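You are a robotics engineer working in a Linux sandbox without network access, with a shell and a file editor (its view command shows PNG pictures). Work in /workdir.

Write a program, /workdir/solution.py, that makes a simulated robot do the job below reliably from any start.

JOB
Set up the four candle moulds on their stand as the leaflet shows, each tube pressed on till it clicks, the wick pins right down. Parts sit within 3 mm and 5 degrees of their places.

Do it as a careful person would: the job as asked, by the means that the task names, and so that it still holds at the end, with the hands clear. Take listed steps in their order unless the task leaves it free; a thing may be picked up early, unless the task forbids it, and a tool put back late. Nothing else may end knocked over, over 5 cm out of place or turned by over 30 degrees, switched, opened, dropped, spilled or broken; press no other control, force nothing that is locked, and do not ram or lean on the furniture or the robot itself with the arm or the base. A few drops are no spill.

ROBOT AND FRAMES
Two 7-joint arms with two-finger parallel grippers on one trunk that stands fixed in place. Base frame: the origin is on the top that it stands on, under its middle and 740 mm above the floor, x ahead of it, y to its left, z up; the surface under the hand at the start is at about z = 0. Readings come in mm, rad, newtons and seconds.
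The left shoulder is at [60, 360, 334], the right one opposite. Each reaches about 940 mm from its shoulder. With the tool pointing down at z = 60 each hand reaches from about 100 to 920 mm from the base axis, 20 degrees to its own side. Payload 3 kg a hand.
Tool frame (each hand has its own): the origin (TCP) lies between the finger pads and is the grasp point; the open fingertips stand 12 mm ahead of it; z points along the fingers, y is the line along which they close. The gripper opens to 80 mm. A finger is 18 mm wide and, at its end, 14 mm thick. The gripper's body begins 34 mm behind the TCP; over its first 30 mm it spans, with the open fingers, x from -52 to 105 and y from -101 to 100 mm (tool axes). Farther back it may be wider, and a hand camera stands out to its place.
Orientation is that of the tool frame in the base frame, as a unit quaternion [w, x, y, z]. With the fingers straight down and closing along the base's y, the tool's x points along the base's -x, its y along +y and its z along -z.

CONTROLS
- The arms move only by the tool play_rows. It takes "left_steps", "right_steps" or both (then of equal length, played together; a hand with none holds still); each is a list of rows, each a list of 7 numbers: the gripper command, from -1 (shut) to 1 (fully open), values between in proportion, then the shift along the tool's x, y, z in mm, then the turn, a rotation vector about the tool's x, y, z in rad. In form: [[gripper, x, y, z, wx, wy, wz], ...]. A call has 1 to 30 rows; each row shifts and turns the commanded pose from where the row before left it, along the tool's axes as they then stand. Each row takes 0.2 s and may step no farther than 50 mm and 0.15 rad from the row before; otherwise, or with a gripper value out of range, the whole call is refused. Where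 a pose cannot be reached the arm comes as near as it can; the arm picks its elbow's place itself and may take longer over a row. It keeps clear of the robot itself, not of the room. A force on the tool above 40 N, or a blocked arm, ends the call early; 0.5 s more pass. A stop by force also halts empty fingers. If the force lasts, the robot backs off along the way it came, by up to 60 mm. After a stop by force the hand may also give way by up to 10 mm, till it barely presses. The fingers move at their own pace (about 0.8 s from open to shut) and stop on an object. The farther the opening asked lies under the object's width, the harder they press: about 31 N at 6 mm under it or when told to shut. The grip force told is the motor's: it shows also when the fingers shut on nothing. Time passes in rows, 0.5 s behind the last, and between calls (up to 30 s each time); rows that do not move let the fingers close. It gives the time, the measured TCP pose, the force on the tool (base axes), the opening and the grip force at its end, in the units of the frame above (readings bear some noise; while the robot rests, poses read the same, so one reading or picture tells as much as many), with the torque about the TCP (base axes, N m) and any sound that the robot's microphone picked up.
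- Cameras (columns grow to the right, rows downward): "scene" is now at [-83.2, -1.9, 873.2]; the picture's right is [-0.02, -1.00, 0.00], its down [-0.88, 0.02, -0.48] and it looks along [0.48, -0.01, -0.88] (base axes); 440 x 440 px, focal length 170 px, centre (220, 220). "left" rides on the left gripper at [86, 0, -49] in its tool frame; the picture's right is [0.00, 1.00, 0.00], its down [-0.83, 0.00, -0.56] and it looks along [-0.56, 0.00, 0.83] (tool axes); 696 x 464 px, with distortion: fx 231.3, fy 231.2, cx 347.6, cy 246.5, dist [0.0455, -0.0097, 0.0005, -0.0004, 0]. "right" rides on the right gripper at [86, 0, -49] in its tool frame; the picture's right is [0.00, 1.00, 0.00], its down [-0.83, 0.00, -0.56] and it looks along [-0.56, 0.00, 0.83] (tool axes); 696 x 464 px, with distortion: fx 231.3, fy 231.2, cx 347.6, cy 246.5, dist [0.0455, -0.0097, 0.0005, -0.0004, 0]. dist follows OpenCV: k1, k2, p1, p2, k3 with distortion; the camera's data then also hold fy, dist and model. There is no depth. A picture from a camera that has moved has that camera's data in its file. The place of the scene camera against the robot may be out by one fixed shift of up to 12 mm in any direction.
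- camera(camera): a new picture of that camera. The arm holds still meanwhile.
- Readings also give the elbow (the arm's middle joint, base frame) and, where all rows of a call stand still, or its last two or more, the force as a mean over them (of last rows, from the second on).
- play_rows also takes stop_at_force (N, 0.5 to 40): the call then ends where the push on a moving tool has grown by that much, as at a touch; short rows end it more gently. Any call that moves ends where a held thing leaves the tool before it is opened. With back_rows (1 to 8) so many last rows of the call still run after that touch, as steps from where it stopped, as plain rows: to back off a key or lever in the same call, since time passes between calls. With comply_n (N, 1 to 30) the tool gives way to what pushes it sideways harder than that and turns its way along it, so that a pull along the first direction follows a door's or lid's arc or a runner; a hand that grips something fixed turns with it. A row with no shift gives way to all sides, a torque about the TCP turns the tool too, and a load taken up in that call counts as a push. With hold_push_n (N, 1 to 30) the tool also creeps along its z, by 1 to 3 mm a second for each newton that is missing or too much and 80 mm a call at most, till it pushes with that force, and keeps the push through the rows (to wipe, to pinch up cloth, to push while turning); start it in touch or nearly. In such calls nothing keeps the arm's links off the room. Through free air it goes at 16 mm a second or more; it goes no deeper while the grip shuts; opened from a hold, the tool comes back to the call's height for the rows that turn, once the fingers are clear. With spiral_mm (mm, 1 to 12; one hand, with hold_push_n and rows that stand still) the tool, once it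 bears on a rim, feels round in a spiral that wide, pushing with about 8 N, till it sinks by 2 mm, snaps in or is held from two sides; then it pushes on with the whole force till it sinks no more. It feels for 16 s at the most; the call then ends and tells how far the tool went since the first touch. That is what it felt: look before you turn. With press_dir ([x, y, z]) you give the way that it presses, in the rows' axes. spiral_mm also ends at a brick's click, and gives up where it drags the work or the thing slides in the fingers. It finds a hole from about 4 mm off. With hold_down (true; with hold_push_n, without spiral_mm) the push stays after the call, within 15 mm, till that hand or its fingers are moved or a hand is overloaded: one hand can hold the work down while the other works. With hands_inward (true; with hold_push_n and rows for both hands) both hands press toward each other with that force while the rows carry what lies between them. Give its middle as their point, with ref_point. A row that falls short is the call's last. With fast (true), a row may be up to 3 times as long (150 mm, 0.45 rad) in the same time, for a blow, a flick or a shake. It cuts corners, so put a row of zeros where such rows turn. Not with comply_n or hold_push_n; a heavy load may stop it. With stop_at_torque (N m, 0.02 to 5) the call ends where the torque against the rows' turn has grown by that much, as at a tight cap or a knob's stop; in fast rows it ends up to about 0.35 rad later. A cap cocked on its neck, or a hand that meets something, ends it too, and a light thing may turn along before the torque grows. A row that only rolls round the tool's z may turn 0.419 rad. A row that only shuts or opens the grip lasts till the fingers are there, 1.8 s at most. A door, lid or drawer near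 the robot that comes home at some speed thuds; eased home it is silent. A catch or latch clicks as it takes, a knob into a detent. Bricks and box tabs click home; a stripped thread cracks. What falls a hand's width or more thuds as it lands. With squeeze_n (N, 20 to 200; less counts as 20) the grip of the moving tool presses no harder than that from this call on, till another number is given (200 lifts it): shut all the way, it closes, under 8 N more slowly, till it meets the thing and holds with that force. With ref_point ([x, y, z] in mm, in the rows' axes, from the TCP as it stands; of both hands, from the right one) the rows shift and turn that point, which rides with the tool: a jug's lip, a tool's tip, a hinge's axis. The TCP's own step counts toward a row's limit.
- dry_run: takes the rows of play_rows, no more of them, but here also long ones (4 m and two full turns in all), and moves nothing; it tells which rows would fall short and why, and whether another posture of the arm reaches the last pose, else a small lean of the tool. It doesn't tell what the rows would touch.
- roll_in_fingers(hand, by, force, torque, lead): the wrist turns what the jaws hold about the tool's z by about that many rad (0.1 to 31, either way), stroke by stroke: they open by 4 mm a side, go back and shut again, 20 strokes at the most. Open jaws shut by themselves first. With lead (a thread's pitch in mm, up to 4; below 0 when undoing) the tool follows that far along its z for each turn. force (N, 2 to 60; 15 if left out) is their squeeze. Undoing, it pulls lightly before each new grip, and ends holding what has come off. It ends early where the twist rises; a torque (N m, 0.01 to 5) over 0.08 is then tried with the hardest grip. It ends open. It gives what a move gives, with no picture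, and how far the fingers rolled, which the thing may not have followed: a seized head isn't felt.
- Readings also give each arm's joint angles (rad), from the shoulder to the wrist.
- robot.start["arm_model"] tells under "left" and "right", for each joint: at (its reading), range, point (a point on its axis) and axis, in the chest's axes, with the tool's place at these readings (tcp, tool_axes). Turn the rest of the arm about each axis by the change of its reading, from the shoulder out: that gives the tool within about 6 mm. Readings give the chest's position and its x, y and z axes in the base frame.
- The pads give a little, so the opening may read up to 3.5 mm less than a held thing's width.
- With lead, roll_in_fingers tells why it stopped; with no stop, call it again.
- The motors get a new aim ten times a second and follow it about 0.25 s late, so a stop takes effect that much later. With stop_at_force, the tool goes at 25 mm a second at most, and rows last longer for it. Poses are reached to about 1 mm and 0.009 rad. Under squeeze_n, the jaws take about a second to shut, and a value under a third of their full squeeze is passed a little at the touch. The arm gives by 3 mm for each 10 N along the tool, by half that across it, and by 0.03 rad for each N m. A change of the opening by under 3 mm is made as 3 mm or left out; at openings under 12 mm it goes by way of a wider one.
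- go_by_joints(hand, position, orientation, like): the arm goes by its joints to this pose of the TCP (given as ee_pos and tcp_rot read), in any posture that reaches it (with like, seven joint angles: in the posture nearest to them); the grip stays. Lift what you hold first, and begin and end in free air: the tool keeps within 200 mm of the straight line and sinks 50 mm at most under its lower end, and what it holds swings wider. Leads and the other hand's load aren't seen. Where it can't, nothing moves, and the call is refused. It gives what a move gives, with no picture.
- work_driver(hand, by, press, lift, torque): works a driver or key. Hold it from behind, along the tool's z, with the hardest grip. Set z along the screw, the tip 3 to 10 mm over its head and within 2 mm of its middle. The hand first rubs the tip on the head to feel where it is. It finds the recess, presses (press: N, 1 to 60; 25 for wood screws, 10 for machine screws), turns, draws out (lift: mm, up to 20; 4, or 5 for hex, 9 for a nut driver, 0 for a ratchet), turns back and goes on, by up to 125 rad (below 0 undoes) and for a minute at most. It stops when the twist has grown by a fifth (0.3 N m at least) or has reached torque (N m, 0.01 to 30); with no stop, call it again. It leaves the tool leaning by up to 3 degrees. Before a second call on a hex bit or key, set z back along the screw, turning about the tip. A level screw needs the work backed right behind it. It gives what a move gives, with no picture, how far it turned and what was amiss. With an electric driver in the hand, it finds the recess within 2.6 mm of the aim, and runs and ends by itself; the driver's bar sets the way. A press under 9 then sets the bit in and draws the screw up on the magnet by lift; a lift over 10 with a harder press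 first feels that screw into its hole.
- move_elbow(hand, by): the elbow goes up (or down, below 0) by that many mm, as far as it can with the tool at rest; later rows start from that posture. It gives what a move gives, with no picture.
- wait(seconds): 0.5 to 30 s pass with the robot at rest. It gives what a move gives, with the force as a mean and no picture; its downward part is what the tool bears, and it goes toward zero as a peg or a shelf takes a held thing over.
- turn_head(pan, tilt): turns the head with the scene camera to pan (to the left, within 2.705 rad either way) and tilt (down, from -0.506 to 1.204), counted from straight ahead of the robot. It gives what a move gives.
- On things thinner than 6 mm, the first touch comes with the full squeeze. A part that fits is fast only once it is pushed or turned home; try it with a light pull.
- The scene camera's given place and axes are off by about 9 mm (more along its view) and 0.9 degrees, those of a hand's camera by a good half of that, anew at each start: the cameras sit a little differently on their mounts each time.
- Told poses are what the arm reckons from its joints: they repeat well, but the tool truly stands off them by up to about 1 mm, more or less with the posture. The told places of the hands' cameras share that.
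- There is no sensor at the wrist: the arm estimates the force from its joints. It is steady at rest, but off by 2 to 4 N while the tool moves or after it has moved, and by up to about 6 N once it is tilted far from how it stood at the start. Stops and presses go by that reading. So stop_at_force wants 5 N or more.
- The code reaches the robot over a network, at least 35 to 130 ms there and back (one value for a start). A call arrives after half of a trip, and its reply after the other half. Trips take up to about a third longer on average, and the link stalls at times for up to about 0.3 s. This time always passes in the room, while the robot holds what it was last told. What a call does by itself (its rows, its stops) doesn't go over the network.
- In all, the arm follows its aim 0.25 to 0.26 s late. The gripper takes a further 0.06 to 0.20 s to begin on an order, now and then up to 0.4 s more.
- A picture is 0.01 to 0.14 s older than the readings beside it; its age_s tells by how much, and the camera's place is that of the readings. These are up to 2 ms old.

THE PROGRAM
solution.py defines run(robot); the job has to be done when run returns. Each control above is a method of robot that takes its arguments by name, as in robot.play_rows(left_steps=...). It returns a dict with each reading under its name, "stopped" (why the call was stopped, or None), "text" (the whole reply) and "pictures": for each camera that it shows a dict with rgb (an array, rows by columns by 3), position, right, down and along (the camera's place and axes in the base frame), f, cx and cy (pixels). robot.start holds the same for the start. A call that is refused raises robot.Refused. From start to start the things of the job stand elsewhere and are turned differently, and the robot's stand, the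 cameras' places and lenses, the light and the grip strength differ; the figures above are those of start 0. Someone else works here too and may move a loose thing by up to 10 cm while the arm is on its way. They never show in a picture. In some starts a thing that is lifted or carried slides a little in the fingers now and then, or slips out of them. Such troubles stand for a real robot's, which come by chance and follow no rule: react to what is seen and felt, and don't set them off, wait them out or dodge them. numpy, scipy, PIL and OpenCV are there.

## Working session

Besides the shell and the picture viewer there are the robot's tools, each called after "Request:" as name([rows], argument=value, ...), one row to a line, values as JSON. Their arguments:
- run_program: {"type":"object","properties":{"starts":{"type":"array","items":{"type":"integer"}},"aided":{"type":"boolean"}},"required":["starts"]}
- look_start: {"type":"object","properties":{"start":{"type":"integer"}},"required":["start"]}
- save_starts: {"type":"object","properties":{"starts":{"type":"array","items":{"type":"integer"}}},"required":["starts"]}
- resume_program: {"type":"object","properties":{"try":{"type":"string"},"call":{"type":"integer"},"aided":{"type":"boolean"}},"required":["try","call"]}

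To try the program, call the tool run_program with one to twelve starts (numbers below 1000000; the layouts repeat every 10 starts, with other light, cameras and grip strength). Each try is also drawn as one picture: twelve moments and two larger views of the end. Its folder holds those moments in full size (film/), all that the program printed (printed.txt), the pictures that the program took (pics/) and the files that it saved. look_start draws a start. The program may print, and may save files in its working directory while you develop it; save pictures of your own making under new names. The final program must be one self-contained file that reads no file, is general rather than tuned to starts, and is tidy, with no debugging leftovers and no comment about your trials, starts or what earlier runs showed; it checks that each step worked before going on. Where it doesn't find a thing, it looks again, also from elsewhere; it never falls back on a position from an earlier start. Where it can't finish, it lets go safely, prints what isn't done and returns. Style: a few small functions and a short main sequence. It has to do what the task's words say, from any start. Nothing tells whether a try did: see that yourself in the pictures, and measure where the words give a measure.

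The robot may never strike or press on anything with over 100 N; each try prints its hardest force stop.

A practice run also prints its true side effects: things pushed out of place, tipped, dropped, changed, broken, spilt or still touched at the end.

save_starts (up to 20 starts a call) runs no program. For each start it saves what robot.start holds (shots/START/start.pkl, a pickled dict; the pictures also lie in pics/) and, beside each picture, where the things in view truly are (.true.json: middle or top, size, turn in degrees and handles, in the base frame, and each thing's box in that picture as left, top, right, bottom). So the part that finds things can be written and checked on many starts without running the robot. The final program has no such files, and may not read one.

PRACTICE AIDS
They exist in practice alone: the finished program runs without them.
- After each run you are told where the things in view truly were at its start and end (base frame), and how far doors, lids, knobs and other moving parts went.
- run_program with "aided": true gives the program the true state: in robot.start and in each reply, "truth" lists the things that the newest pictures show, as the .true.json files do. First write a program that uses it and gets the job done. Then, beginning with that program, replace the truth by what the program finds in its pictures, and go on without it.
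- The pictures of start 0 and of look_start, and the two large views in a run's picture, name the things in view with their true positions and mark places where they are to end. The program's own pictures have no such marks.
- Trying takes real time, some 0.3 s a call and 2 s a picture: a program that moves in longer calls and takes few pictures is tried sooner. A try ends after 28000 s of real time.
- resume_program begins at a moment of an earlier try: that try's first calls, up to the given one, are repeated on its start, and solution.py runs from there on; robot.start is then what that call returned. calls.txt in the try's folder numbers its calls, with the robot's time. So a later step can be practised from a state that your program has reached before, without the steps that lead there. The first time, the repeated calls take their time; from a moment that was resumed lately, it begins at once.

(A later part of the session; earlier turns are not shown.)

```bash
cd /workdir; cat runs/006_start0/printed.txt; ls runs/006_start0; cat solution.py
```

```text
left to [420. 430. 360.] err [ 0.  -0.2 -0.5] ang 0.2 F [-2.5, 2.4, -0.2] t 1.0
right to [380. -50. 337.] err [-0.5  0.  -1. ] ang 0.11 F [-0.3, 0.1, 0.8] t 3.1
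right to [330.  30. 200.] err [-0.3  0.1  0.6] ang 0.4 F [1.3, -1.1, 2.5] t 6.1
[133. -51.  14.] 90 every row is in reach
[150.   0.  14.] 90 every row is in reach
[170.   0.  14.] 90 every row is in reach
[325. -74.  28.] -87 every row is in reach
[197. 369.  20.] 90 right hand would fall short: row 1, 2 (row 1: the arm would meet the other arm; short by 100.0 mm and 0.0 rad; no clear posture reaches the last pose from here)
[145. 243.  20.] 90 right hand would fall short: row 1, 2 (row 1: the arm would meet the other arm; short by 41.0 mm and 0.0 rad; no clear posture reaches the last pose from here; it does with the tool turned by [0.192, 0.192, 0.0] rad about the base axes)
[252. 395.  20.] 90 right hand would fall short: row 2 (row 2: the arm would meet the other arm; short by 180.0 mm and 0.0 rad; no clear posture reaches the last pose from here; it does with the tool turned by [0.367, 0.367, 0.0] rad about the base axes)
[371. 418.  20.] 90 right hand would fall short: row 1, 2 (row 1: the arm would meet the other arm; short by 107.0 mm and 0.0 rad; no clear posture reaches the last pose from here)
right to [296.8 290.4 200. ] err [1.3 0.2 0.3] ang 0.41 F [-0.7, 1.3, 2.1] t 8.5
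right grip 64 -> 63.9 0.1
stopped: stopped in row 4 (right hand): the force on the tool passed its limit at 40 N (the readings are from after the stop); the commanded pose is now the measured one
right to [296.8 290.4  60. ] err [ 1.6 -0.6 49.2] ang 0.31 F [0.7, -0.4, 2.9] t 10.9
stopped: stopped in row 2 (right hand): the force on the tool passed its limit at 42 N (the readings are from after the stop); the commanded pose is now the measured one
right to [296.8 290.4  60. ] err [ 1.1 -0.7 47.2] ang 3.58 F [-0.8, 2.8, 2.9] t 11.9
stopped: stopped in row 2 (right hand): the force on the tool passed its limit at 44 N (the readings are from after the stop); the commanded pose is now the measured one
right to [296.8 290.4  60. ] err [ 2.6 -1.5 45.8] ang 4.07 F [-1.4, 2.1, 3.6] t 12.8
stopped: stopped in row 2 (right hand): the force on the tool passed its limit at 41 N (the readings are from after the stop); the commanded pose is now the measured one
right to [296.8 290.4  60. ] err [ 4.9 -1.8 44.1] ang 3.75 F [-0.2, -0.1, 1.1] t 13.8
stopped: stopped in row 2 (right hand): the force on the tool passed its limit at 40 N (the readings are from after the stop); the commanded pose is now the measured one
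right to [296.8 290.4  20. ] err [ 4.6 -1.7 83.6] ang 4.2 F [-2.6, -1.8, 3.1] t 14.8
stopped: stopped in row 2 (right hand): the force on the tool passed its limit at 40 N (the readings are from after the stop); the commanded pose is now the measured one
right to [296.8 290.4  20. ] err [ 5.3 -4.  79.9] ang 5.86 F [1.0, 1.4, 1.9] t 15.7
stopped: stopped in row 2 (right hand): the force on the tool passed its limit at 40 N (the readings are from after the stop); the commanded pose is now the measured one
right to [296.8 290.4  20. ] err [ 4.8 -4.1 79.3] ang 6.12 F [-0.7, -2.5, 2.1] t 16.6
stopped: stopped in row 2 (right hand): the force on the tool passed its limit at 56 N (the readings are from after the stop); the commanded pose is now the measured one
right to [296.8 290.4  20. ] err [ 4.4 -2.3 82.3] ang 6.7 F [-1.7, 2.2, 3.7] t 17.6
right grip 0 -> 0.0 24.5
    ['time_s: 19.0', 'left_ee_pos: [420.0, 429.7, 359.5]', 'left_force: [-1.9, 1.1, -2.2]', 'left_mean force: [-1.99, 1.26, -2.33]', 'left_wrist_torque: [-0.15, -0.17, -0.1]', 'left_width: 80.0', 'left_grip_force: 0.0', 'right_ee_pos: [302.3, 286.7, 100.2]', 'right_force: [0.2, -0.8, 0.9]', 'right_mean force: [-0.3, -0.56, 2.02]', 'right_wrist_torque: [0.27, -0.12, -0.19]', 'right_width: 0.0', 'right_grip_force: 24.5', 'stops so far: 8, the hardest at 56 N'] None
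right to [296.8 290.4 200. ] err [-0.4  0.2 -0.5] ang 0.51 F [-1.3, -0.4, 0.6] t 20.2
    truth [([297.0, 291.0, 13.0], -84.0, 0, [0.0, 26.0])]
right to [319.8  69.7 200. ] err [ 0.5  0.  -1. ] ang 0.83 F [-1.9, 1.3, 0.8] t 21.9
right to [319.8  69.7  45. ] err [ 0.6 -1.2 -0.2] ang 0.65 F [-0.3, -0.9, 0.3] t 23.2
right to [319.8  69.7  45. ] err [ 0.1 -0.5 -0.5] ang 0.18 F [-0.9, -0.3, 2.6] t 24.0
    truth [([297.0, 291.0, 13.0], -84.0, 0, [0.0, 26.0])]
right to [319.8  69.7  26. ] err [0.3 1.1 0.8] ang 0.49 F [-0.2, -0.9, 1.7] t 26.1
    ['time_s: 26.1', 'left_ee_pos: [420.1, 429.6, 359.4]', 'left_force: [-0.2, 0.3, -1.7]', 'left_wrist_torque: [-0.15, 0.01, -0.12]', 'left_width: 80.0', 'left_grip_force: 0.0', 'right_ee_pos: [320.1, 70.8, 26.8]', 'right_force: [-0.2, -0.9, 1.7]', 'right_wrist_torque: [0.27, -0.18, -0.02]', 'right_width: 0.0', 'right_grip_force: 24.6', 'stops so far: 8, the hardest at 56 N'] None
    truth [([297.0, 291.0, 13.0], -84.0, 0, [0.0, 26.0])]
right grip 60 -> 16.4 0.0
    ['time_s: 32.3', 'left_ee_pos: [420.1, 429.6, 359.4]', 'left_force: [0.0, 0.2, -1.0]', 'left_mean force: [-0.13, 0.41, -1.56]', 'left_wrist_torque: [-0.13, 0.03, -0.13]', 'left_width: 80.0', 'left_grip_force: 0.0', 'right_ee_pos: [319.8, 70.9, 26.5]', 'right_force: [2.5, -2.4, 2.7]', 'right_mean force: [0.19, -0.52, 1.69]', 'right_wrist_torque: [0.48, 0.67, -0.15]', 'right_width: 16.4', 'right_grip_force: 0.0', 'stops so far: 8, the hardest at 56 N'] None
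right to [319.8  69.7  70. ] err [-0.4  0.3 -6.2] ang 0.42 F [1.4, 0.6, -19.4] t 35.5
    truth [([297.0, 291.0, 13.0], -84.0, 0, [0.0, 26.0])]
right to [319.8  69.7 220. ] err [ 0.2 -1.1  6.4] ang 0.34 F [0.4, 0.4, 0.8] t 37.5
right to [ 364.4 -337.4  220. ] err [-1.9 -0.4 -0.1] ang 0.34 F [-0.7, 1.2, 0.9] t 40.1
right to [ 364.4 -337.4  110. ] err [ 0.4  0.  -0.2] ang 0.1 F [-1.4, 0.4, 1.9] t 41.3
right to [ 364.4 -337.4   70. ] err [-0.2  0.   0.4] ang 0.1 F [0.7, -0.1, 0.5] t 42.1
right grip 0 -> 41.9 30.8
    ['time_s: 44.1', 'left_ee_pos: [420.1, 429.7, 359.4]', 'left_force: [-1.7, 1.9, -1.3]', 'left_mean force: [-1.68, 1.94, -1.41]', 'left_wrist_torque: [-0.28, -0.1, -0.18]', 'left_width: 80.0', 'left_grip_force: 0.1', 'right_ee_pos: [363.6, -337.6, 70.5]', 'right_force: [1.4, 0.1, 0.4]', 'right_mean force: [1.57, -0.33, 1.02]', 'right_wrist_torque: [0.31, 0.02, -0.03]', 'right_width: 41.9', 'right_grip_force: 30.8', 'stops so far: 8, the hardest at 56 N'] None
right to [ 364.4 -337.4  240. ] err [-0.4 -1.2 -0.2] ang 0.15 F [-0.7, -0.6, -2.0] t 45.5
    truth [([365.0, -338.0, 209.0], -111.0, 1, [169.0, 249.0])]
right to [319.8  69.7 240. ] err [ 0.1 -0.2  1.4] ang 0.16 F [0.1, -1.3, 1.0] t 48.5
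right to [319.8  69.7 114. ] err [-0.5  0.5  0.7] ang 0.39 F [1.5, -1.8, 0.9] t 49.7
right to [319.8  69.7 114. ] err [ 0.8 -1.1 -0.8] ang 0.29 F [2.0, -2.5, 0.6] t 50.5
right to [319.8  69.7 114. ] err [-0.2  0.1 -0.1] ang 0.16 F [2.2, -1.6, -0.5] t 51.2
    truth [([320.0, 70.0, 84.0], -87.0, 1, [43.0, 124.0])]
right to [319.8  69.7  90. ] err [-0.7  0.4  0.1] ang 0.56 F [-0.3, 1.1, 2.5] t 53.5
    ['time_s: 53.5', 'left_ee_pos: [420.1, 429.7, 359.4]', 'left_force: [-1.7, 1.4, 0.5]', 'left_wrist_torque: [-0.21, -0.09, -0.18]', 'left_width: 80.0', 'left_grip_force: 0.0', 'right_ee_pos: [319.1, 70.1, 90.1]', 'right_force: [-0.3, 1.1, 2.5]', 'right_wrist_torque: [0.06, -0.17, -0.09]', 'right_width: 41.9', 'right_grip_force: 31.5', 'stops so far: 8, the hardest at 56 N'] None
    truth [([319.0, 71.0, 60.0], -87.0, 1, [19.0, 100.0])]
    ['time_s: 54.4', 'left_ee_pos: [420.1, 429.6, 359.4]', 'left_force: [-1.7, 1.3, 0.0]', 'left_wrist_torque: [-0.2, -0.09, -0.17]', 'left_width: 80.0', 'left_grip_force: 0.1', 'right_ee_pos: [319.5, 70.1, 88.1]', 'right_force: [-0.8, 0.5, 2.1]', 'right_wrist_torque: [0.11, -0.19, -0.12]', 'right_width: 41.9', 'right_grip_force: 30.6', 'stops so far: 8, the hardest at 56 N'] None
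    ['time_s: 55.2', 'left_ee_pos: [420.1, 429.7, 359.4]', 'left_force: [-1.8, 1.2, 0.2]', 'left_wrist_torque: [-0.2, -0.1, -0.17]', 'left_width: 80.0', 'left_grip_force: 0.1', 'right_ee_pos: [319.3, 70.3, 87.0]', 'right_force: [-0.1, 0.3, 1.2]', 'right_wrist_torque: [0.18, -0.12, -0.08]', 'right_width: 41.9', 'right_grip_force: 31.1', 'stops so far: 8, the hardest at 56 N'] None
    ['time_s: 56.0', 'left_ee_pos: [420.1, 429.6, 359.4]', 'left_force: [-1.7, 1.2, 0.2]', 'left_wrist_torque: [-0.19, -0.08, -0.17]', 'left_width: 80.0', 'left_grip_force: 0.1', 'right_ee_pos: [319.4, 70.6, 86.7]', 'right_force: [-0.8, 0.1, 4.5]', 'right_wrist_torque: [0.14, -0.15, -0.11]', 'right_width: 41.9', 'right_grip_force: 30.6', 'stops so far: 8, the hardest at 56 N'] None
    ['time_s: 56.7', 'left_ee_pos: [420.1, 429.6, 359.5]', 'left_force: [-1.7, 1.1, 0.3]', 'left_wrist_torque: [-0.18, -0.09, -0.18]', 'left_width: 80.0', 'left_grip_force: 0.1', 'right_ee_pos: [319.2, 70.7, 86.5]', 'right_force: [-2.0, 0.5, 9.1]', 'right_wrist_torque: [0.13, -0.15, -0.11]', 'right_width: 41.9', 'right_grip_force: 30.7', 'stops so far: 8, the hardest at 56 N'] None
    ['time_s: 57.5', 'left_ee_pos: [420.1, 429.6, 359.5]', 'left_force: [-1.7, 1.2, 0.0]', 'left_wrist_torque: [-0.19, -0.08, -0.17]', 'left_width: 80.0', 'left_grip_force: 0.1', 'right_ee_pos: [319.3, 70.8, 86.5]', 'right_force: [-2.1, 0.1, 11.4]', 'right_wrist_torque: [0.03, -0.15, -0.11]', 'right_width: 41.9', 'right_grip_force: 30.5', 'stops so far: 8, the hardest at 56 N'] None
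    ['time_s: 58.3', 'left_ee_pos: [420.1, 429.6, 359.5]', 'left_force: [-1.9, 1.3, 0.2]', 'left_wrist_torque: [-0.18, -0.1, -0.17]', 'left_width: 80.0', 'left_grip_force: 0.0', 'right_ee_pos: [319.5, 70.8, 86.4]', 'right_force: [-2.5, -0.9, 14.0]', 'right_wrist_torque: [-0.01, -0.14, -0.13]', 'right_width: 41.9', 'right_grip_force: 30.9', 'stops so far: 8, the hardest at 56 N'] None
    ['time_s: 59.1', 'left_ee_pos: [420.0, 429.6, 359.5]', 'left_force: [-1.8, 1.3, 0.2]', 'left_wrist_torque: [-0.2, -0.09, -0.16]', 'left_width: 80.0', 'left_grip_force: 0.1', 'right_ee_pos: [319.6, 71.0, 86.4]', 'right_force: [-3.4, -2.5, 19.4]', 'right_wrist_torque: [-0.09, -0.09, -0.14]', 'right_width: 41.9', 'right_grip_force: 30.9', 'stops so far: 8, the hardest at 56 N'] None
    ['time_s: 59.9', 'left_ee_pos: [420.0, 429.6, 359.5]', 'left_force: [-1.9, 1.3, 0.2]', 'left_wrist_torque: [-0.2, -0.1, -0.19]', 'left_width: 80.0', 'left_grip_force: 0.2', 'right_ee_pos: [319.6, 71.2, 86.4]', 'right_force: [-4.2, -3.7, 22.2]', 'right_wrist_torque: [-0.08, -0.11, -0.15]', 'right_width: 41.9', 'right_grip_force: 30.8', 'stops so far: 8, the hardest at 56 N'] None
    ['time_s: 60.7', 'left_ee_pos: [420.0, 429.6, 359.5]', 'left_force: [-1.8, 1.2, 0.1]', 'left_wrist_torque: [-0.19, -0.1, -0.17]', 'left_width: 80.0', 'left_grip_force: 0.0', 'right_ee_pos: [319.8, 71.4, 86.5]', 'right_force: [-5.2, -5.9, 27.2]', 'right_wrist_torque: [-0.05, -0.09, -0.14]', 'right_width: 41.9', 'right_grip_force: 30.7', 'stops so far: 8, the hardest at 56 N'] None
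    ['time_s: 61.5', 'left_ee_pos: [420.0, 429.6, 359.6]', 'left_force: [-1.7, 1.1, 0.2]', 'left_wrist_torque: [-0.18, -0.09, -0.17]', 'left_width: 80.0', 'left_grip_force: 0.1', 'right_ee_pos: [320.0, 71.7, 86.4]', 'right_force: [-5.7, -6.7, 30.1]', 'right_wrist_torque: [-0.04, -0.03, -0.14]', 'right_width: 41.9', 'right_grip_force: 30.8', 'stops so far: 8, the hardest at 56 N'] None
    truth [([320.0, 72.0, 56.0], -87.0, 0, [16.0, 96.0])]
    ['time_s: 62.3', 'left_ee_pos: [420.1, 429.7, 359.5]', 'left_force: [-1.6, 1.1, 0.2]', 'left_wrist_torque: [-0.18, -0.07, -0.16]', 'left_width: 80.0', 'left_grip_force: 0.0', 'right_ee_pos: [319.9, 71.5, 86.4]', 'right_force: [0.2, 0.1, 16.1]', 'right_wrist_torque: [0.14, -0.09, -0.1]', 'right_width: 41.9', 'right_grip_force: 30.6', 'stops so far: 8, the hardest at 56 N'] None
right grip 60 -> 59.8 0.0
    ['time_s: 64.5', 'left_ee_pos: [420.1, 429.6, 359.4]', 'left_force: [-1.7, 1.2, 0.3]', 'left_mean force: [-1.73, 1.21, 0.2]', 'left_wrist_torque: [-0.19, -0.08, -0.17]', 'left_width: 80.0', 'left_grip_force: 0.0', 'right_ee_pos: [319.9, 71.5, 86.4]', 'right_force: [0.1, 0.2, 2.2]', 'right_mean force: [-0.12, 0.27, 2.44]', 'right_wrist_torque: [0.23, -0.1, -0.13]', 'right_width: 59.8', 'right_grip_force: 0.0', 'stops so far: 8, the hardest at 56 N'] None
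right to [319.8  69.7 140. ] err [-0.2 -1.7 -5.9] ang 0.7 F [0.7, 1.1, 0.3] t 65.5
    truth [([320.0, 72.0, 56.0], -87.0, 0, [16.0, 96.0])]
right to [319.8  69.7 220. ] err [-0.4  0.   0.5] ang 0.28 F [1.4, 0.0, 0.9] t 66.5
right to [202.9 129.  200. ] err [-0.9 -0.1 -0.9] ang 0.62 F [0.7, -1.5, 0.0] t 67.7
right to [202.9 129.   60. ] err [-0.3  0.5  0.8] ang 0.52 F [-0.7, -1.1, 0.7] t 69.1
right to [202.9 129.   60. ] err [ 1.   0.1 -0.1] ang 0.49 F [-1.5, -0.9, 1.7] t 69.8
right to [202.9 129.   60. ] err [-0.7  0.3 -0.5] ang 0.06 F [0.4, 0.5, 2.7] t 70.6
right to [202.9 129.   60. ] err [0.2 0.4 0.7] ang 0.06 F [0.2, -0.5, 3.4] t 71.4
right to [202.9 129.   14.5] err [ 0.  -0.5 -0.6] ang 0.52 F [1.1, -0.3, 1.3] t 72.5
right to [202.9 129.   14.5] err [-0.3  0.4  0.5] ang 0.17 F [1.6, -1.3, 0.1] t 73.2
right grip 0 -> 25.7 31.2
    ['time_s: 74.5', 'left_ee_pos: [420.1, 429.6, 359.4]', 'left_force: [-2.1, 0.9, 1.5]', 'left_mean force: [-2.17, 0.78, 1.35]', 'left_wrist_torque: [-0.16, -0.11, -0.17]', 'left_width: 80.0', 'left_grip_force: 0.1', 'right_ee_pos: [202.6, 128.8, 14.3]', 'right_force: [1.8, -1.4, 0.3]', 'right_mean force: [1.87, -1.28, 0.46]', 'right_wrist_torque: [0.24, -0.05, 0.0]', 'right_width: 25.7', 'right_grip_force: 31.2', 'stops so far: 8, the hardest at 56 N'] None
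right to [202.9 129.  180. ] err [ 0.1 -0.1 -0.4] ang 0.13 F [-0.3, -0.2, -1.0] t 75.9
    truth [([203.0, 129.0, 172.0], -95.0, 0, [165.0, 179.0])]
right to [321.4  33.7 180. ] err [0.6 0.1 0.3] ang 0.49 F [-2.0, 0.5, -0.6] t 77.5
right to [321.4  33.7 160. ] err [ 0.1  0.3 -0.3] ang 0.41 F [0.6, 0.5, 0.3] t 78.3
right to [321.4  33.7 160. ] err [ 0.1  0.2 -0.4] ang 0.32 F [1.0, -0.5, -0.3] t 79.1
    truth [([321.0, 34.0, 152.0], -88.0, 0, [145.0, 160.0])]
right to [321.4  33.7 132. ] err [ 0.  -0.4  0.9] ang 0.58 F [0.4, 1.1, 4.3] t 81.8
    ['time_s: 81.8', 'left_ee_pos: [420.1, 429.7, 359.4]', 'left_force: [-2.0, 1.0, 0.7]', 'left_wrist_torque: [-0.18, -0.11, -0.19]', 'left_width: 80.0', 'left_grip_force: 0.2', 'right_ee_pos: [321.4, 33.3, 132.9]', 'right_force: [0.4, 1.1, 4.3]', 'right_wrist_torque: [-0.08, 0.0, -0.07]', 'right_width: 25.7', 'right_grip_force: 30.8', 'stops so far: 8, the hardest at 56 N'] None
    truth [([321.0, 34.0, 126.0], -88.0, 10, [88.0, 163.0])]
right grip 60 -> 59.8 0.0
    ['time_s: 83.0', 'left_ee_pos: [420.1, 429.6, 359.4]', 'left_force: [-2.2, 0.7, 0.9]', 'left_mean force: [-1.94, 0.89, 1.0]', 'left_wrist_torque: [-0.14, -0.11, -0.19]', 'left_width: 80.0', 'left_grip_force: 0.0', 'right_ee_pos: [321.5, 33.2, 131.9]', 'right_force: [0.2, -0.1, 0.9]', 'right_mean force: [0.6, 0.19, 1.93]', 'right_wrist_torque: [0.22, -0.01, -0.08]', 'right_width: 59.8', 'right_grip_force: 0.0', 'stops so far: 8, the hardest at 56 N'] None
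right to [321.4  33.7 200. ] err [-0.7  0.1  0.3] ang 0.41 F [0.3, 0.1, -1.4] t 84.0
    truth [([321.0, 35.0, 117.0], -88.0, 14, [69.0, 166.0])]
right to [ 400. -400.  330.] err [-1.1 -0.6 -0.9] ang 0.41 F [-0.4, -0.9, 0.5] t 87.2
left grip 40 -> 40.0 0.1
left to [543. 331. 250.] err [-0.5  0.4  1.4] ang 0.35 F [-1.7, 0.8, -0.2] t 92.2
left to [543. 331. 180.] err [-0.7  0.2 -0.9] ang 0.48 F [-2.4, -0.3, 1.2] t 93.2
left to [543. 331. 180.] err [ 0.2 -0.9  0.2] ang 0.19 F [-2.5, 1.2, 0.5] t 93.9
left to [543. 331. 180.] err [0.2 0.4 0.3] ang 0.43 F [-0.7, -1.4, -0.5] t 94.7
left to [543. 331. 180.] err [0.2 0.4 0.1] ang 0.19 F [-1.8, 0.5, 0.0] t 95.5
    truth [([564.0, 365.0, 77.0], -122.0, 1, [6.0, 147.0]), ([543.0, 331.0, 77.0], -122.0, 1, [6.0, 147.0]), ([522.0, 296.0, 77.0], -122.0, 1, [6.0, 147.0]), ([501.0, 262.0, 77.0], -122.0, 1, [6.0, 147.0])]
left to [543. 331. 141.] err [-0.2 -0.2 -0.1] ang 0.19 F [-0.7, 2.9, -1.0] t 96.4
left grip 0 -> 14.9 30.9
    ['time_s: 97.7', 'left_ee_pos: [542.7, 330.8, 141.0]', 'left_force: [-0.3, 1.2, -3.1]', 'left_mean force: [-0.25, 1.48, -2.84]', 'left_wrist_torque: [-0.24, 0.08, -0.07]', 'left_width: 14.9', 'left_grip_force: 30.9', 'right_ee_pos: [399.1, -400.4, 329.1]', 'right_force: [-0.1, -1.4, 0.0]', 'right_mean force: [-0.02, -1.38, 0.0]', 'right_wrist_torque: [0.18, -0.06, -0.15]', 'right_width: 59.8', 'right_grip_force: 0.1', 'stops so far: 8, the hardest at 56 N'] None
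stopped: stopped in row 5 (left hand): the held thing left the tool; the commanded pose is now the measured one
left to [543. 331. 200.] err [  0.3  -0.2 -13.8] ang 0.16 F [-1.1, 0.3, -1.8] t 99.1
    ['time_s: 99.1', 'left_ee_pos: [543.3, 330.8, 186.2]', 'left_force: [-1.1, 0.3, -1.8]', 'left_wrist_torque: [-0.05, -0.16, -0.21]', 'left_width: 0.0', 'left_grip_force: 24.4', 'right_ee_pos: [399.1, -400.4, 329.1]', 'right_force: [0.1, -1.3, 0.2]', 'right_wrist_torque: [0.19, -0.04, -0.15]', 'right_width: 59.8', 'right_grip_force: 0.1', 'stops so far: 8, the hardest at 56 N', 'stopped in row 5 (left hand): the held thing left the tool; the commanded pose is now the measured one'] stopped in row 5 (left hand): the held thing left the tool; the commanded pose is now the measured one
left to [543. 331. 310.] err [-0.6  0.1  0.9] ang 0.0 F [0.6, 1.9, -2.5] t 100.3
    truth [([564.0, 365.0, 77.0], -122.0, 1, [6.0, 147.0]), ([542.0, 332.0, 77.0], -91.0, 2, [6.0, 147.0]), ([522.0, 297.0, 77.0], -122.0, 1, [6.0, 147.0]), ([501.0, 263.0, 77.0], -122.0, 1, [6.0, 147.0])]
left to [400. 200. 310.] err [-0.2  0.  -1.2] ang 0.26 F [0.2, 1.5, 0.0] t 102.0
left to [319.8  69.7 310. ] err [-0.4  0.2  0.6] ang 0.2 F [0.7, 0.7, -2.3] t 103.5
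left to [319.8  69.7 280. ] err [ 1.  -0.3 -0.2] ang 0.28 F [-0.5, 1.4, -0.3] t 104.3
left to [319.8  69.7 280. ] err [ 0.2 -0.1 -0.3] ang 0.41 F [-2.1, 1.1, -0.9] t 105.2
left to [319.8  69.7 280. ] err [ 0.2 -0.1  1. ] ang 0.2 F [-2.1, 0.7, -0.6] t 105.9
left to [319.8  69.7 280. ] err [-0.9  1.1 -0.1] ang 0.34 F [-1.3, 0.8, -0.2] t 106.7
    truth [([501.0, 263.0, 77.0], -122.0, 1, [6.0, 147.0])]
left to [319.8  69.7 240. ] err [ 0.2 -0.5 -0.3] ang 0.2 F [0.1, -0.3, -1.7] t 109.4
    ['time_s: 109.4', 'left_ee_pos: [320.0, 69.2, 239.7]', 'left_force: [0.1, -0.3, -1.7]', 'left_wrist_torque: [0.08, 0.1, -0.1]', 'left_width: 0.0', 'left_grip_force: 23.7', 'right_ee_pos: [399.1, -400.4, 329.1]', 'right_force: [-1.0, -1.1, -0.1]', 'right_wrist_torque: [0.14, -0.15, -0.17]', 'right_width: 59.8', 'right_grip_force: 0.1', 'stops so far: 8, the hardest at 56 N'] None
    truth [([501.0, 263.0, 77.0], -122.0, 1, [6.0, 147.0])]
left to [319.8  69.7 146. ] err [ 1.1 -0.1 -0.2] ang 0.28 F [1.3, 0.6, -1.1] t 114.9
    ['time_s: 114.9', 'left_ee_pos: [320.9, 69.6, 145.8]', 'left_force: [1.3, 0.6, -1.1]', 'left_wrist_torque: [-0.11, 0.17, 0.04]', 'left_width: 0.0', 'left_grip_force: 23.4', 'right_ee_pos: [399.1, -400.4, 329.1]', 'right_force: [-0.8, -0.8, -0.1]', 'right_wrist_torque: [0.12, -0.14, -0.17]', 'right_width: 59.8', 'right_grip_force: 0.0', 'stops so far: 8, the hardest at 56 N'] None
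    truth [([501.0, 263.0, 77.0], -122.0, 1, [6.0, 147.0])]
left grip 40 -> 40.0 0.0
    ['time_s: 116.2', 'left_ee_pos: [320.8, 69.6, 145.8]', 'left_force: [1.3, 1.0, -1.0]', 'left_mean force: [1.3, 0.7, -1.04]', 'left_wrist_torque: [-0.15, 0.16, 0.03]', 'left_width: 40.0', 'left_grip_force: 0.0', 'right_ee_pos: [399.1, -400.4, 329.1]', 'right_force: [-0.8, -0.9, 0.0]', 'right_mean force: [-0.8, -1.01, -0.03]', 'right_wrist_torque: [0.12, -0.13, -0.17]', 'right_width: 59.8', 'right_grip_force: 0.1', 'stops so far: 8, the hardest at 56 N'] None
left to [319.8  69.7 200. ] err [-0.6 -1.1  0.7] ang 0.39 F [-1.0, 2.5, -3.3] t 117.1
    truth [([501.0, 263.0, 77.0], -122.0, 1, [6.0, 147.0])]
calls.txt
film
film.png
p00_right_pre.pkl
p01_right_at.pkl
p02_right_held.pkl
p03_right_over.pkl
p04_right_in.pkl
p05_right_done.pkl
p06_right_pre.pkl
p07_right_at.pkl
p08_right_held.pkl
p09_right_over.pkl
p10_right_touch.pkl
p11_right_pressed.pkl
p12_right_done.pkl
p13_right_pre.pkl
p14_right_at.pkl
p15_right_held.pkl
p16_right_over.pkl
p17_right_in.pkl
p18_right_done.pkl
p19_left_pre.pkl
p20_left_at.pkl
p21_left_held.pkl
p22_left_over.pkl
p23_left_in.pkl
p24_left_in.pkl
p25_left_done.pkl
pics
printed.txt
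solution.py
import numpy as np, pickle
from scipy.spatial.transform import Rotation as Rot

def rot_of(q):
    return Rot.from_quat([q[1], q[2], q[3], q[0]]).as_matrix()

def down(yaw=0.0, pitch=0.0):
    """yaw deg about base z; pitch deg: fingers lean forward (+x)"""
    return Rot.from_euler('z', yaw, degrees=True).as_matrix() @ Rot.from_euler('y', -pitch, degrees=True).as_matrix() @ np.diag([-1., 1., -1.])

class Bot:
    def __init__(s, robot):
        s.r = robot; s.last = robot.start; s.grip = {'left': 1.0, 'right': 1.0}; s.n = 0
    def pose(s, h):
        return np.array(s.last[h + '_ee_pos'], float), rot_of(s.last[h + '_tcp_rot'])
    def rows(s, h, p, R, step=45., turn=0.14, start=None):
        p0, R0 = start or s.pose(h)
        w = Rot.from_matrix(R0.T @ R).as_rotvec()
        n = max(1, int(np.ceil(max(np.linalg.norm(p - p0) / step, np.linalg.norm(w) / turn))))
        out = []; Rc = R0
        for i in range(n):
            out.append([s.grip[h], *(Rc.T @ (p - p0) / n), *(w / n)])
            Rc = Rc @ Rot.from_rotvec(w / n).as_matrix()
        return [[float(v) for v in r] for r in out]
    def play(s, h, rows, **k):
        for i in range(0, len(rows), 30):
            s.last = s.r.play_rows(**{h + '_steps': rows[i:i + 30]}, **k)
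            if s.last['stopped']:
                print('stopped:', s.last['stopped']); break
        return s.last
    def move(s, h, p, R=None, step=45., **k):
        p = np.array(p, float)
        if R is None: R = s.pose(h)[1]
        r = s.play(h, s.rows(h, p, R, step), **k)
        q, Q = s.pose(h)
        print(h, 'to', p.round(1), 'err', (q - p).round(1), 'ang', np.degrees(np.linalg.norm(Rot.from_matrix(Q.T @ R).as_rotvec())).round(2), 'F', r[h + '_force'], 't', r['time_s'])
        return r
    def set_grip(s, h, w, **k):
        s.grip[h] = float(np.clip(w / 40. - 1, -1, 1))
        r = s.play(h, [[s.grip[h], 0, 0, 0, 0, 0, 0]], **k)
        print(h, 'grip', w, '->', r[h + '_width'], r[h + '_grip_force'])
        return r
    def pic(s, cam, tag=''):
        r = s.r.camera(camera=cam)
        d = dict(r['pictures'][cam]); d['truth'] = r.get('truth'); d['cam'] = cam
        d['read'] = {k: v for k, v in s.last.items() if k not in ('pictures', 'truth', 'arm_model')}
        pickle.dump(d, open(f'p{s.n:02d}_{cam}_{tag}.pkl', 'wb')); s.n += 1
        return r
def truth(r):
    out = {}
    for t in r['truth']:
        out.setdefault(t['name'], []).append(t)
    return out

def run(robot):
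    b = Bot(robot)
    def fine(h, p, R):
        p = np.array(p, float); b.move(h, p, R)
        for _ in range(3):
            q, Q = b.pose(h)
            if np.abs(q - p).max() < 0.55 and np.linalg.norm(Rot.from_matrix(Q.T @ R).as_rotvec()) < 0.007: break
            b.move(h, p, R)
    def brief(r):
        print('   ', [l for l in r['text'].split('\n') if not any(k in l for k in ('joint', 'elbow', 'chest', 'head', 'rot'))], r['stopped'])
    def tr(r, name):
        print('    truth', [(t['centre'], t['yaw'], t['tilt'], t['foot_top_z']) for t in r['truth'] if t['name'] == name])
    S = np.array([321.4, 33.7, 0]); a = -87.46; u = np.array([np.cos(np.radians(a)), np.sin(np.radians(a)), 0]); Z = np.array([0, 0, 1.])
    h = 'right'
    b.move('left', [420, 430, 360], down())
    b.move(h, [380, -50, 337], down()); b.move(h, [330, 30, 200], down(90))
    for p, yaw, pit in (([133, -51, 14], 90, 0), ([150, 0, 14], 90, 0), ([170, 0, 14], 90, 0), ([325, -74, 28], -87, -15), ([197, 369, 20], 90, 0), ([145, 243, 20], 90, 0), ([252, 395, 20], 90, 0), ([371, 418, 20], 90, 0)):
        R = down(yaw, pit); p = np.array(p, float)
        rows = b.rows(h, np.r_[p[:2], 200], down(0), 500, 3) if yaw < 0 else []
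        st = (np.r_[p[:2], 200], down(0)) if yaw < 0 else None
        rows += b.rows(h, np.r_[p[:2], 200], R, 500, 3, start=st) + b.rows(h, p, R, 500, 3, start=(np.r_[p[:2], 200], R))
        print(p, yaw, robot.dry_run(right_steps=rows)['text'])
    # square foot
    R = down(96.1, 15)
    b.move(h, [296.8, 290.4, 200], R); b.set_grip(h, 64); fine(h, [296.8, 290.4, 60], R); b.pic(h, 'pre')
    fine(h, [296.8, 290.4, 20], R); b.pic(h, 'at'); brief(b.set_grip(h, 0))
    b.move(h, [296.8, 290.4, 200], R); tr(b.pic(h, 'held'), 'square foot')
    P = S - 36 * u; R = down(a + 180, 15)
    b.move(h, P + 200 * Z, R); fine(h, P + 45 * Z, R); tr(b.pic(h, 'over'), 'square foot')
    brief(b.move(h, P + 26 * Z, R, step=3, stop_at_force=8)); tr(b.pic(h, 'in'), 'square foot')
    brief(b.set_grip(h, 60)); b.move(h, P + 70 * Z, R); tr(b.pic(h, 'done'), 'square foot'); b.move(h, P + 220 * Z, R)
    # square tube
    Q = np.array([364.4, -337.4, 0]); R = down(69, 0)
    b.move(h, Q + 220 * Z, R); fine(h, Q + 110 * Z, R); b.pic(h, 'pre'); fine(h, Q + 70 * Z, R); b.pic(h, 'at'); brief(b.set_grip(h, 0))
    b.move(h, Q + 240 * Z, R); tr(b.pic(h, 'held'), 'square tube')
    R = down(a + 180, 0)
    b.move(h, P + 240 * Z, R); fine(h, P + 114 * Z, R); tr(b.pic(h, 'over'), 'square tube')
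    brief(b.move(h, P + 90 * Z, R, step=3, stop_at_force=6)); tr(b.pic(h, 'touch'), 'square tube')
    for i in range(10):
        r = b.play(h, [[-1, 0, 0, 1.5, 0, 0, 0]]); brief(r)
        if r['right_force'][2] > 30 or r['stopped']: break
    tr(b.pic(h, 'pressed'), 'square tube')
    b.play(h, [[-1, 0, 0, -6, 0, 0, 0]]); brief(b.last)
    brief(b.set_grip(h, 60)); b.move(h, P + 140 * Z, R); tr(b.pic(h, 'done'), 'square tube'); b.move(h, P + 220 * Z, R)
    # bar
    Q = np.array([202.9, 129, 0]); R = down(85.6, 0)
    b.move(h, Q + 200 * Z, R); fine(h, Q + 60 * Z, R); b.pic(h, 'pre'); fine(h, Q + 14.5 * Z, R); b.pic(h, 'at'); brief(b.set_grip(h, 0))
    b.move(h, Q + 180 * Z, R); tr(b.pic(h, 'held'), 'wick bar')
    R = down(a + 180, 0)
    b.move(h, S + 180 * Z, R); fine(h, S + 160 * Z, R); tr(b.pic(h, 'over'), 'wick bar')
    brief(b.move(h, S + 132 * Z, R, step=3, stop_at_force=8)); tr(b.pic(h, 'in'), 'wick bar')
    brief(b.set_grip(h, 60)); b.move(h, S + 200 * Z, R); tr(b.pic(h, 'done'), 'wick bar')
    b.move(h, [400, -400, 330], down(0))
    # pin
    h = 'left'; Q = np.array([543, 331, 0.]); R = down(-122 + 180 - 90 - 90 + 0, 0); R = down(-122, 0)
    b.set_grip(h, 40); b.move(h, Q + 250 * Z, R); fine(h, Q + 180 * Z, R); tr(b.pic(h, 'pre'), 'wick pin'); fine(h, Q + 141 * Z, R); b.pic(h, 'at'); brief(b.set_grip(h, 0))
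    brief(b.move(h, Q + 200 * Z, R, step=10)); b.move(h, Q + 310 * Z, R); tr(b.pic(h, 'held'), 'wick pin')
    R = down(a, 0)
    b.move(h, [400, 200, 310], R); b.move(h, P + 310 * Z, R); fine(h, P + 280 * Z, R); tr(b.pic(h, 'over'), 'wick pin')
    brief(b.move(h, P + 240 * Z, R, step=4, stop_at_force=6)); tr(b.pic(h, 'in'), 'wick pin')
    brief(b.move(h, P + 146 * Z, R, step=4, stop_at_force=6)); tr(b.pic(h, 'in'), 'wick pin')
    brief(b.set_grip(h, 40)); b.move(h, P + 200 * Z, R); tr(b.pic(h, 'done'), 'wick pin')
```

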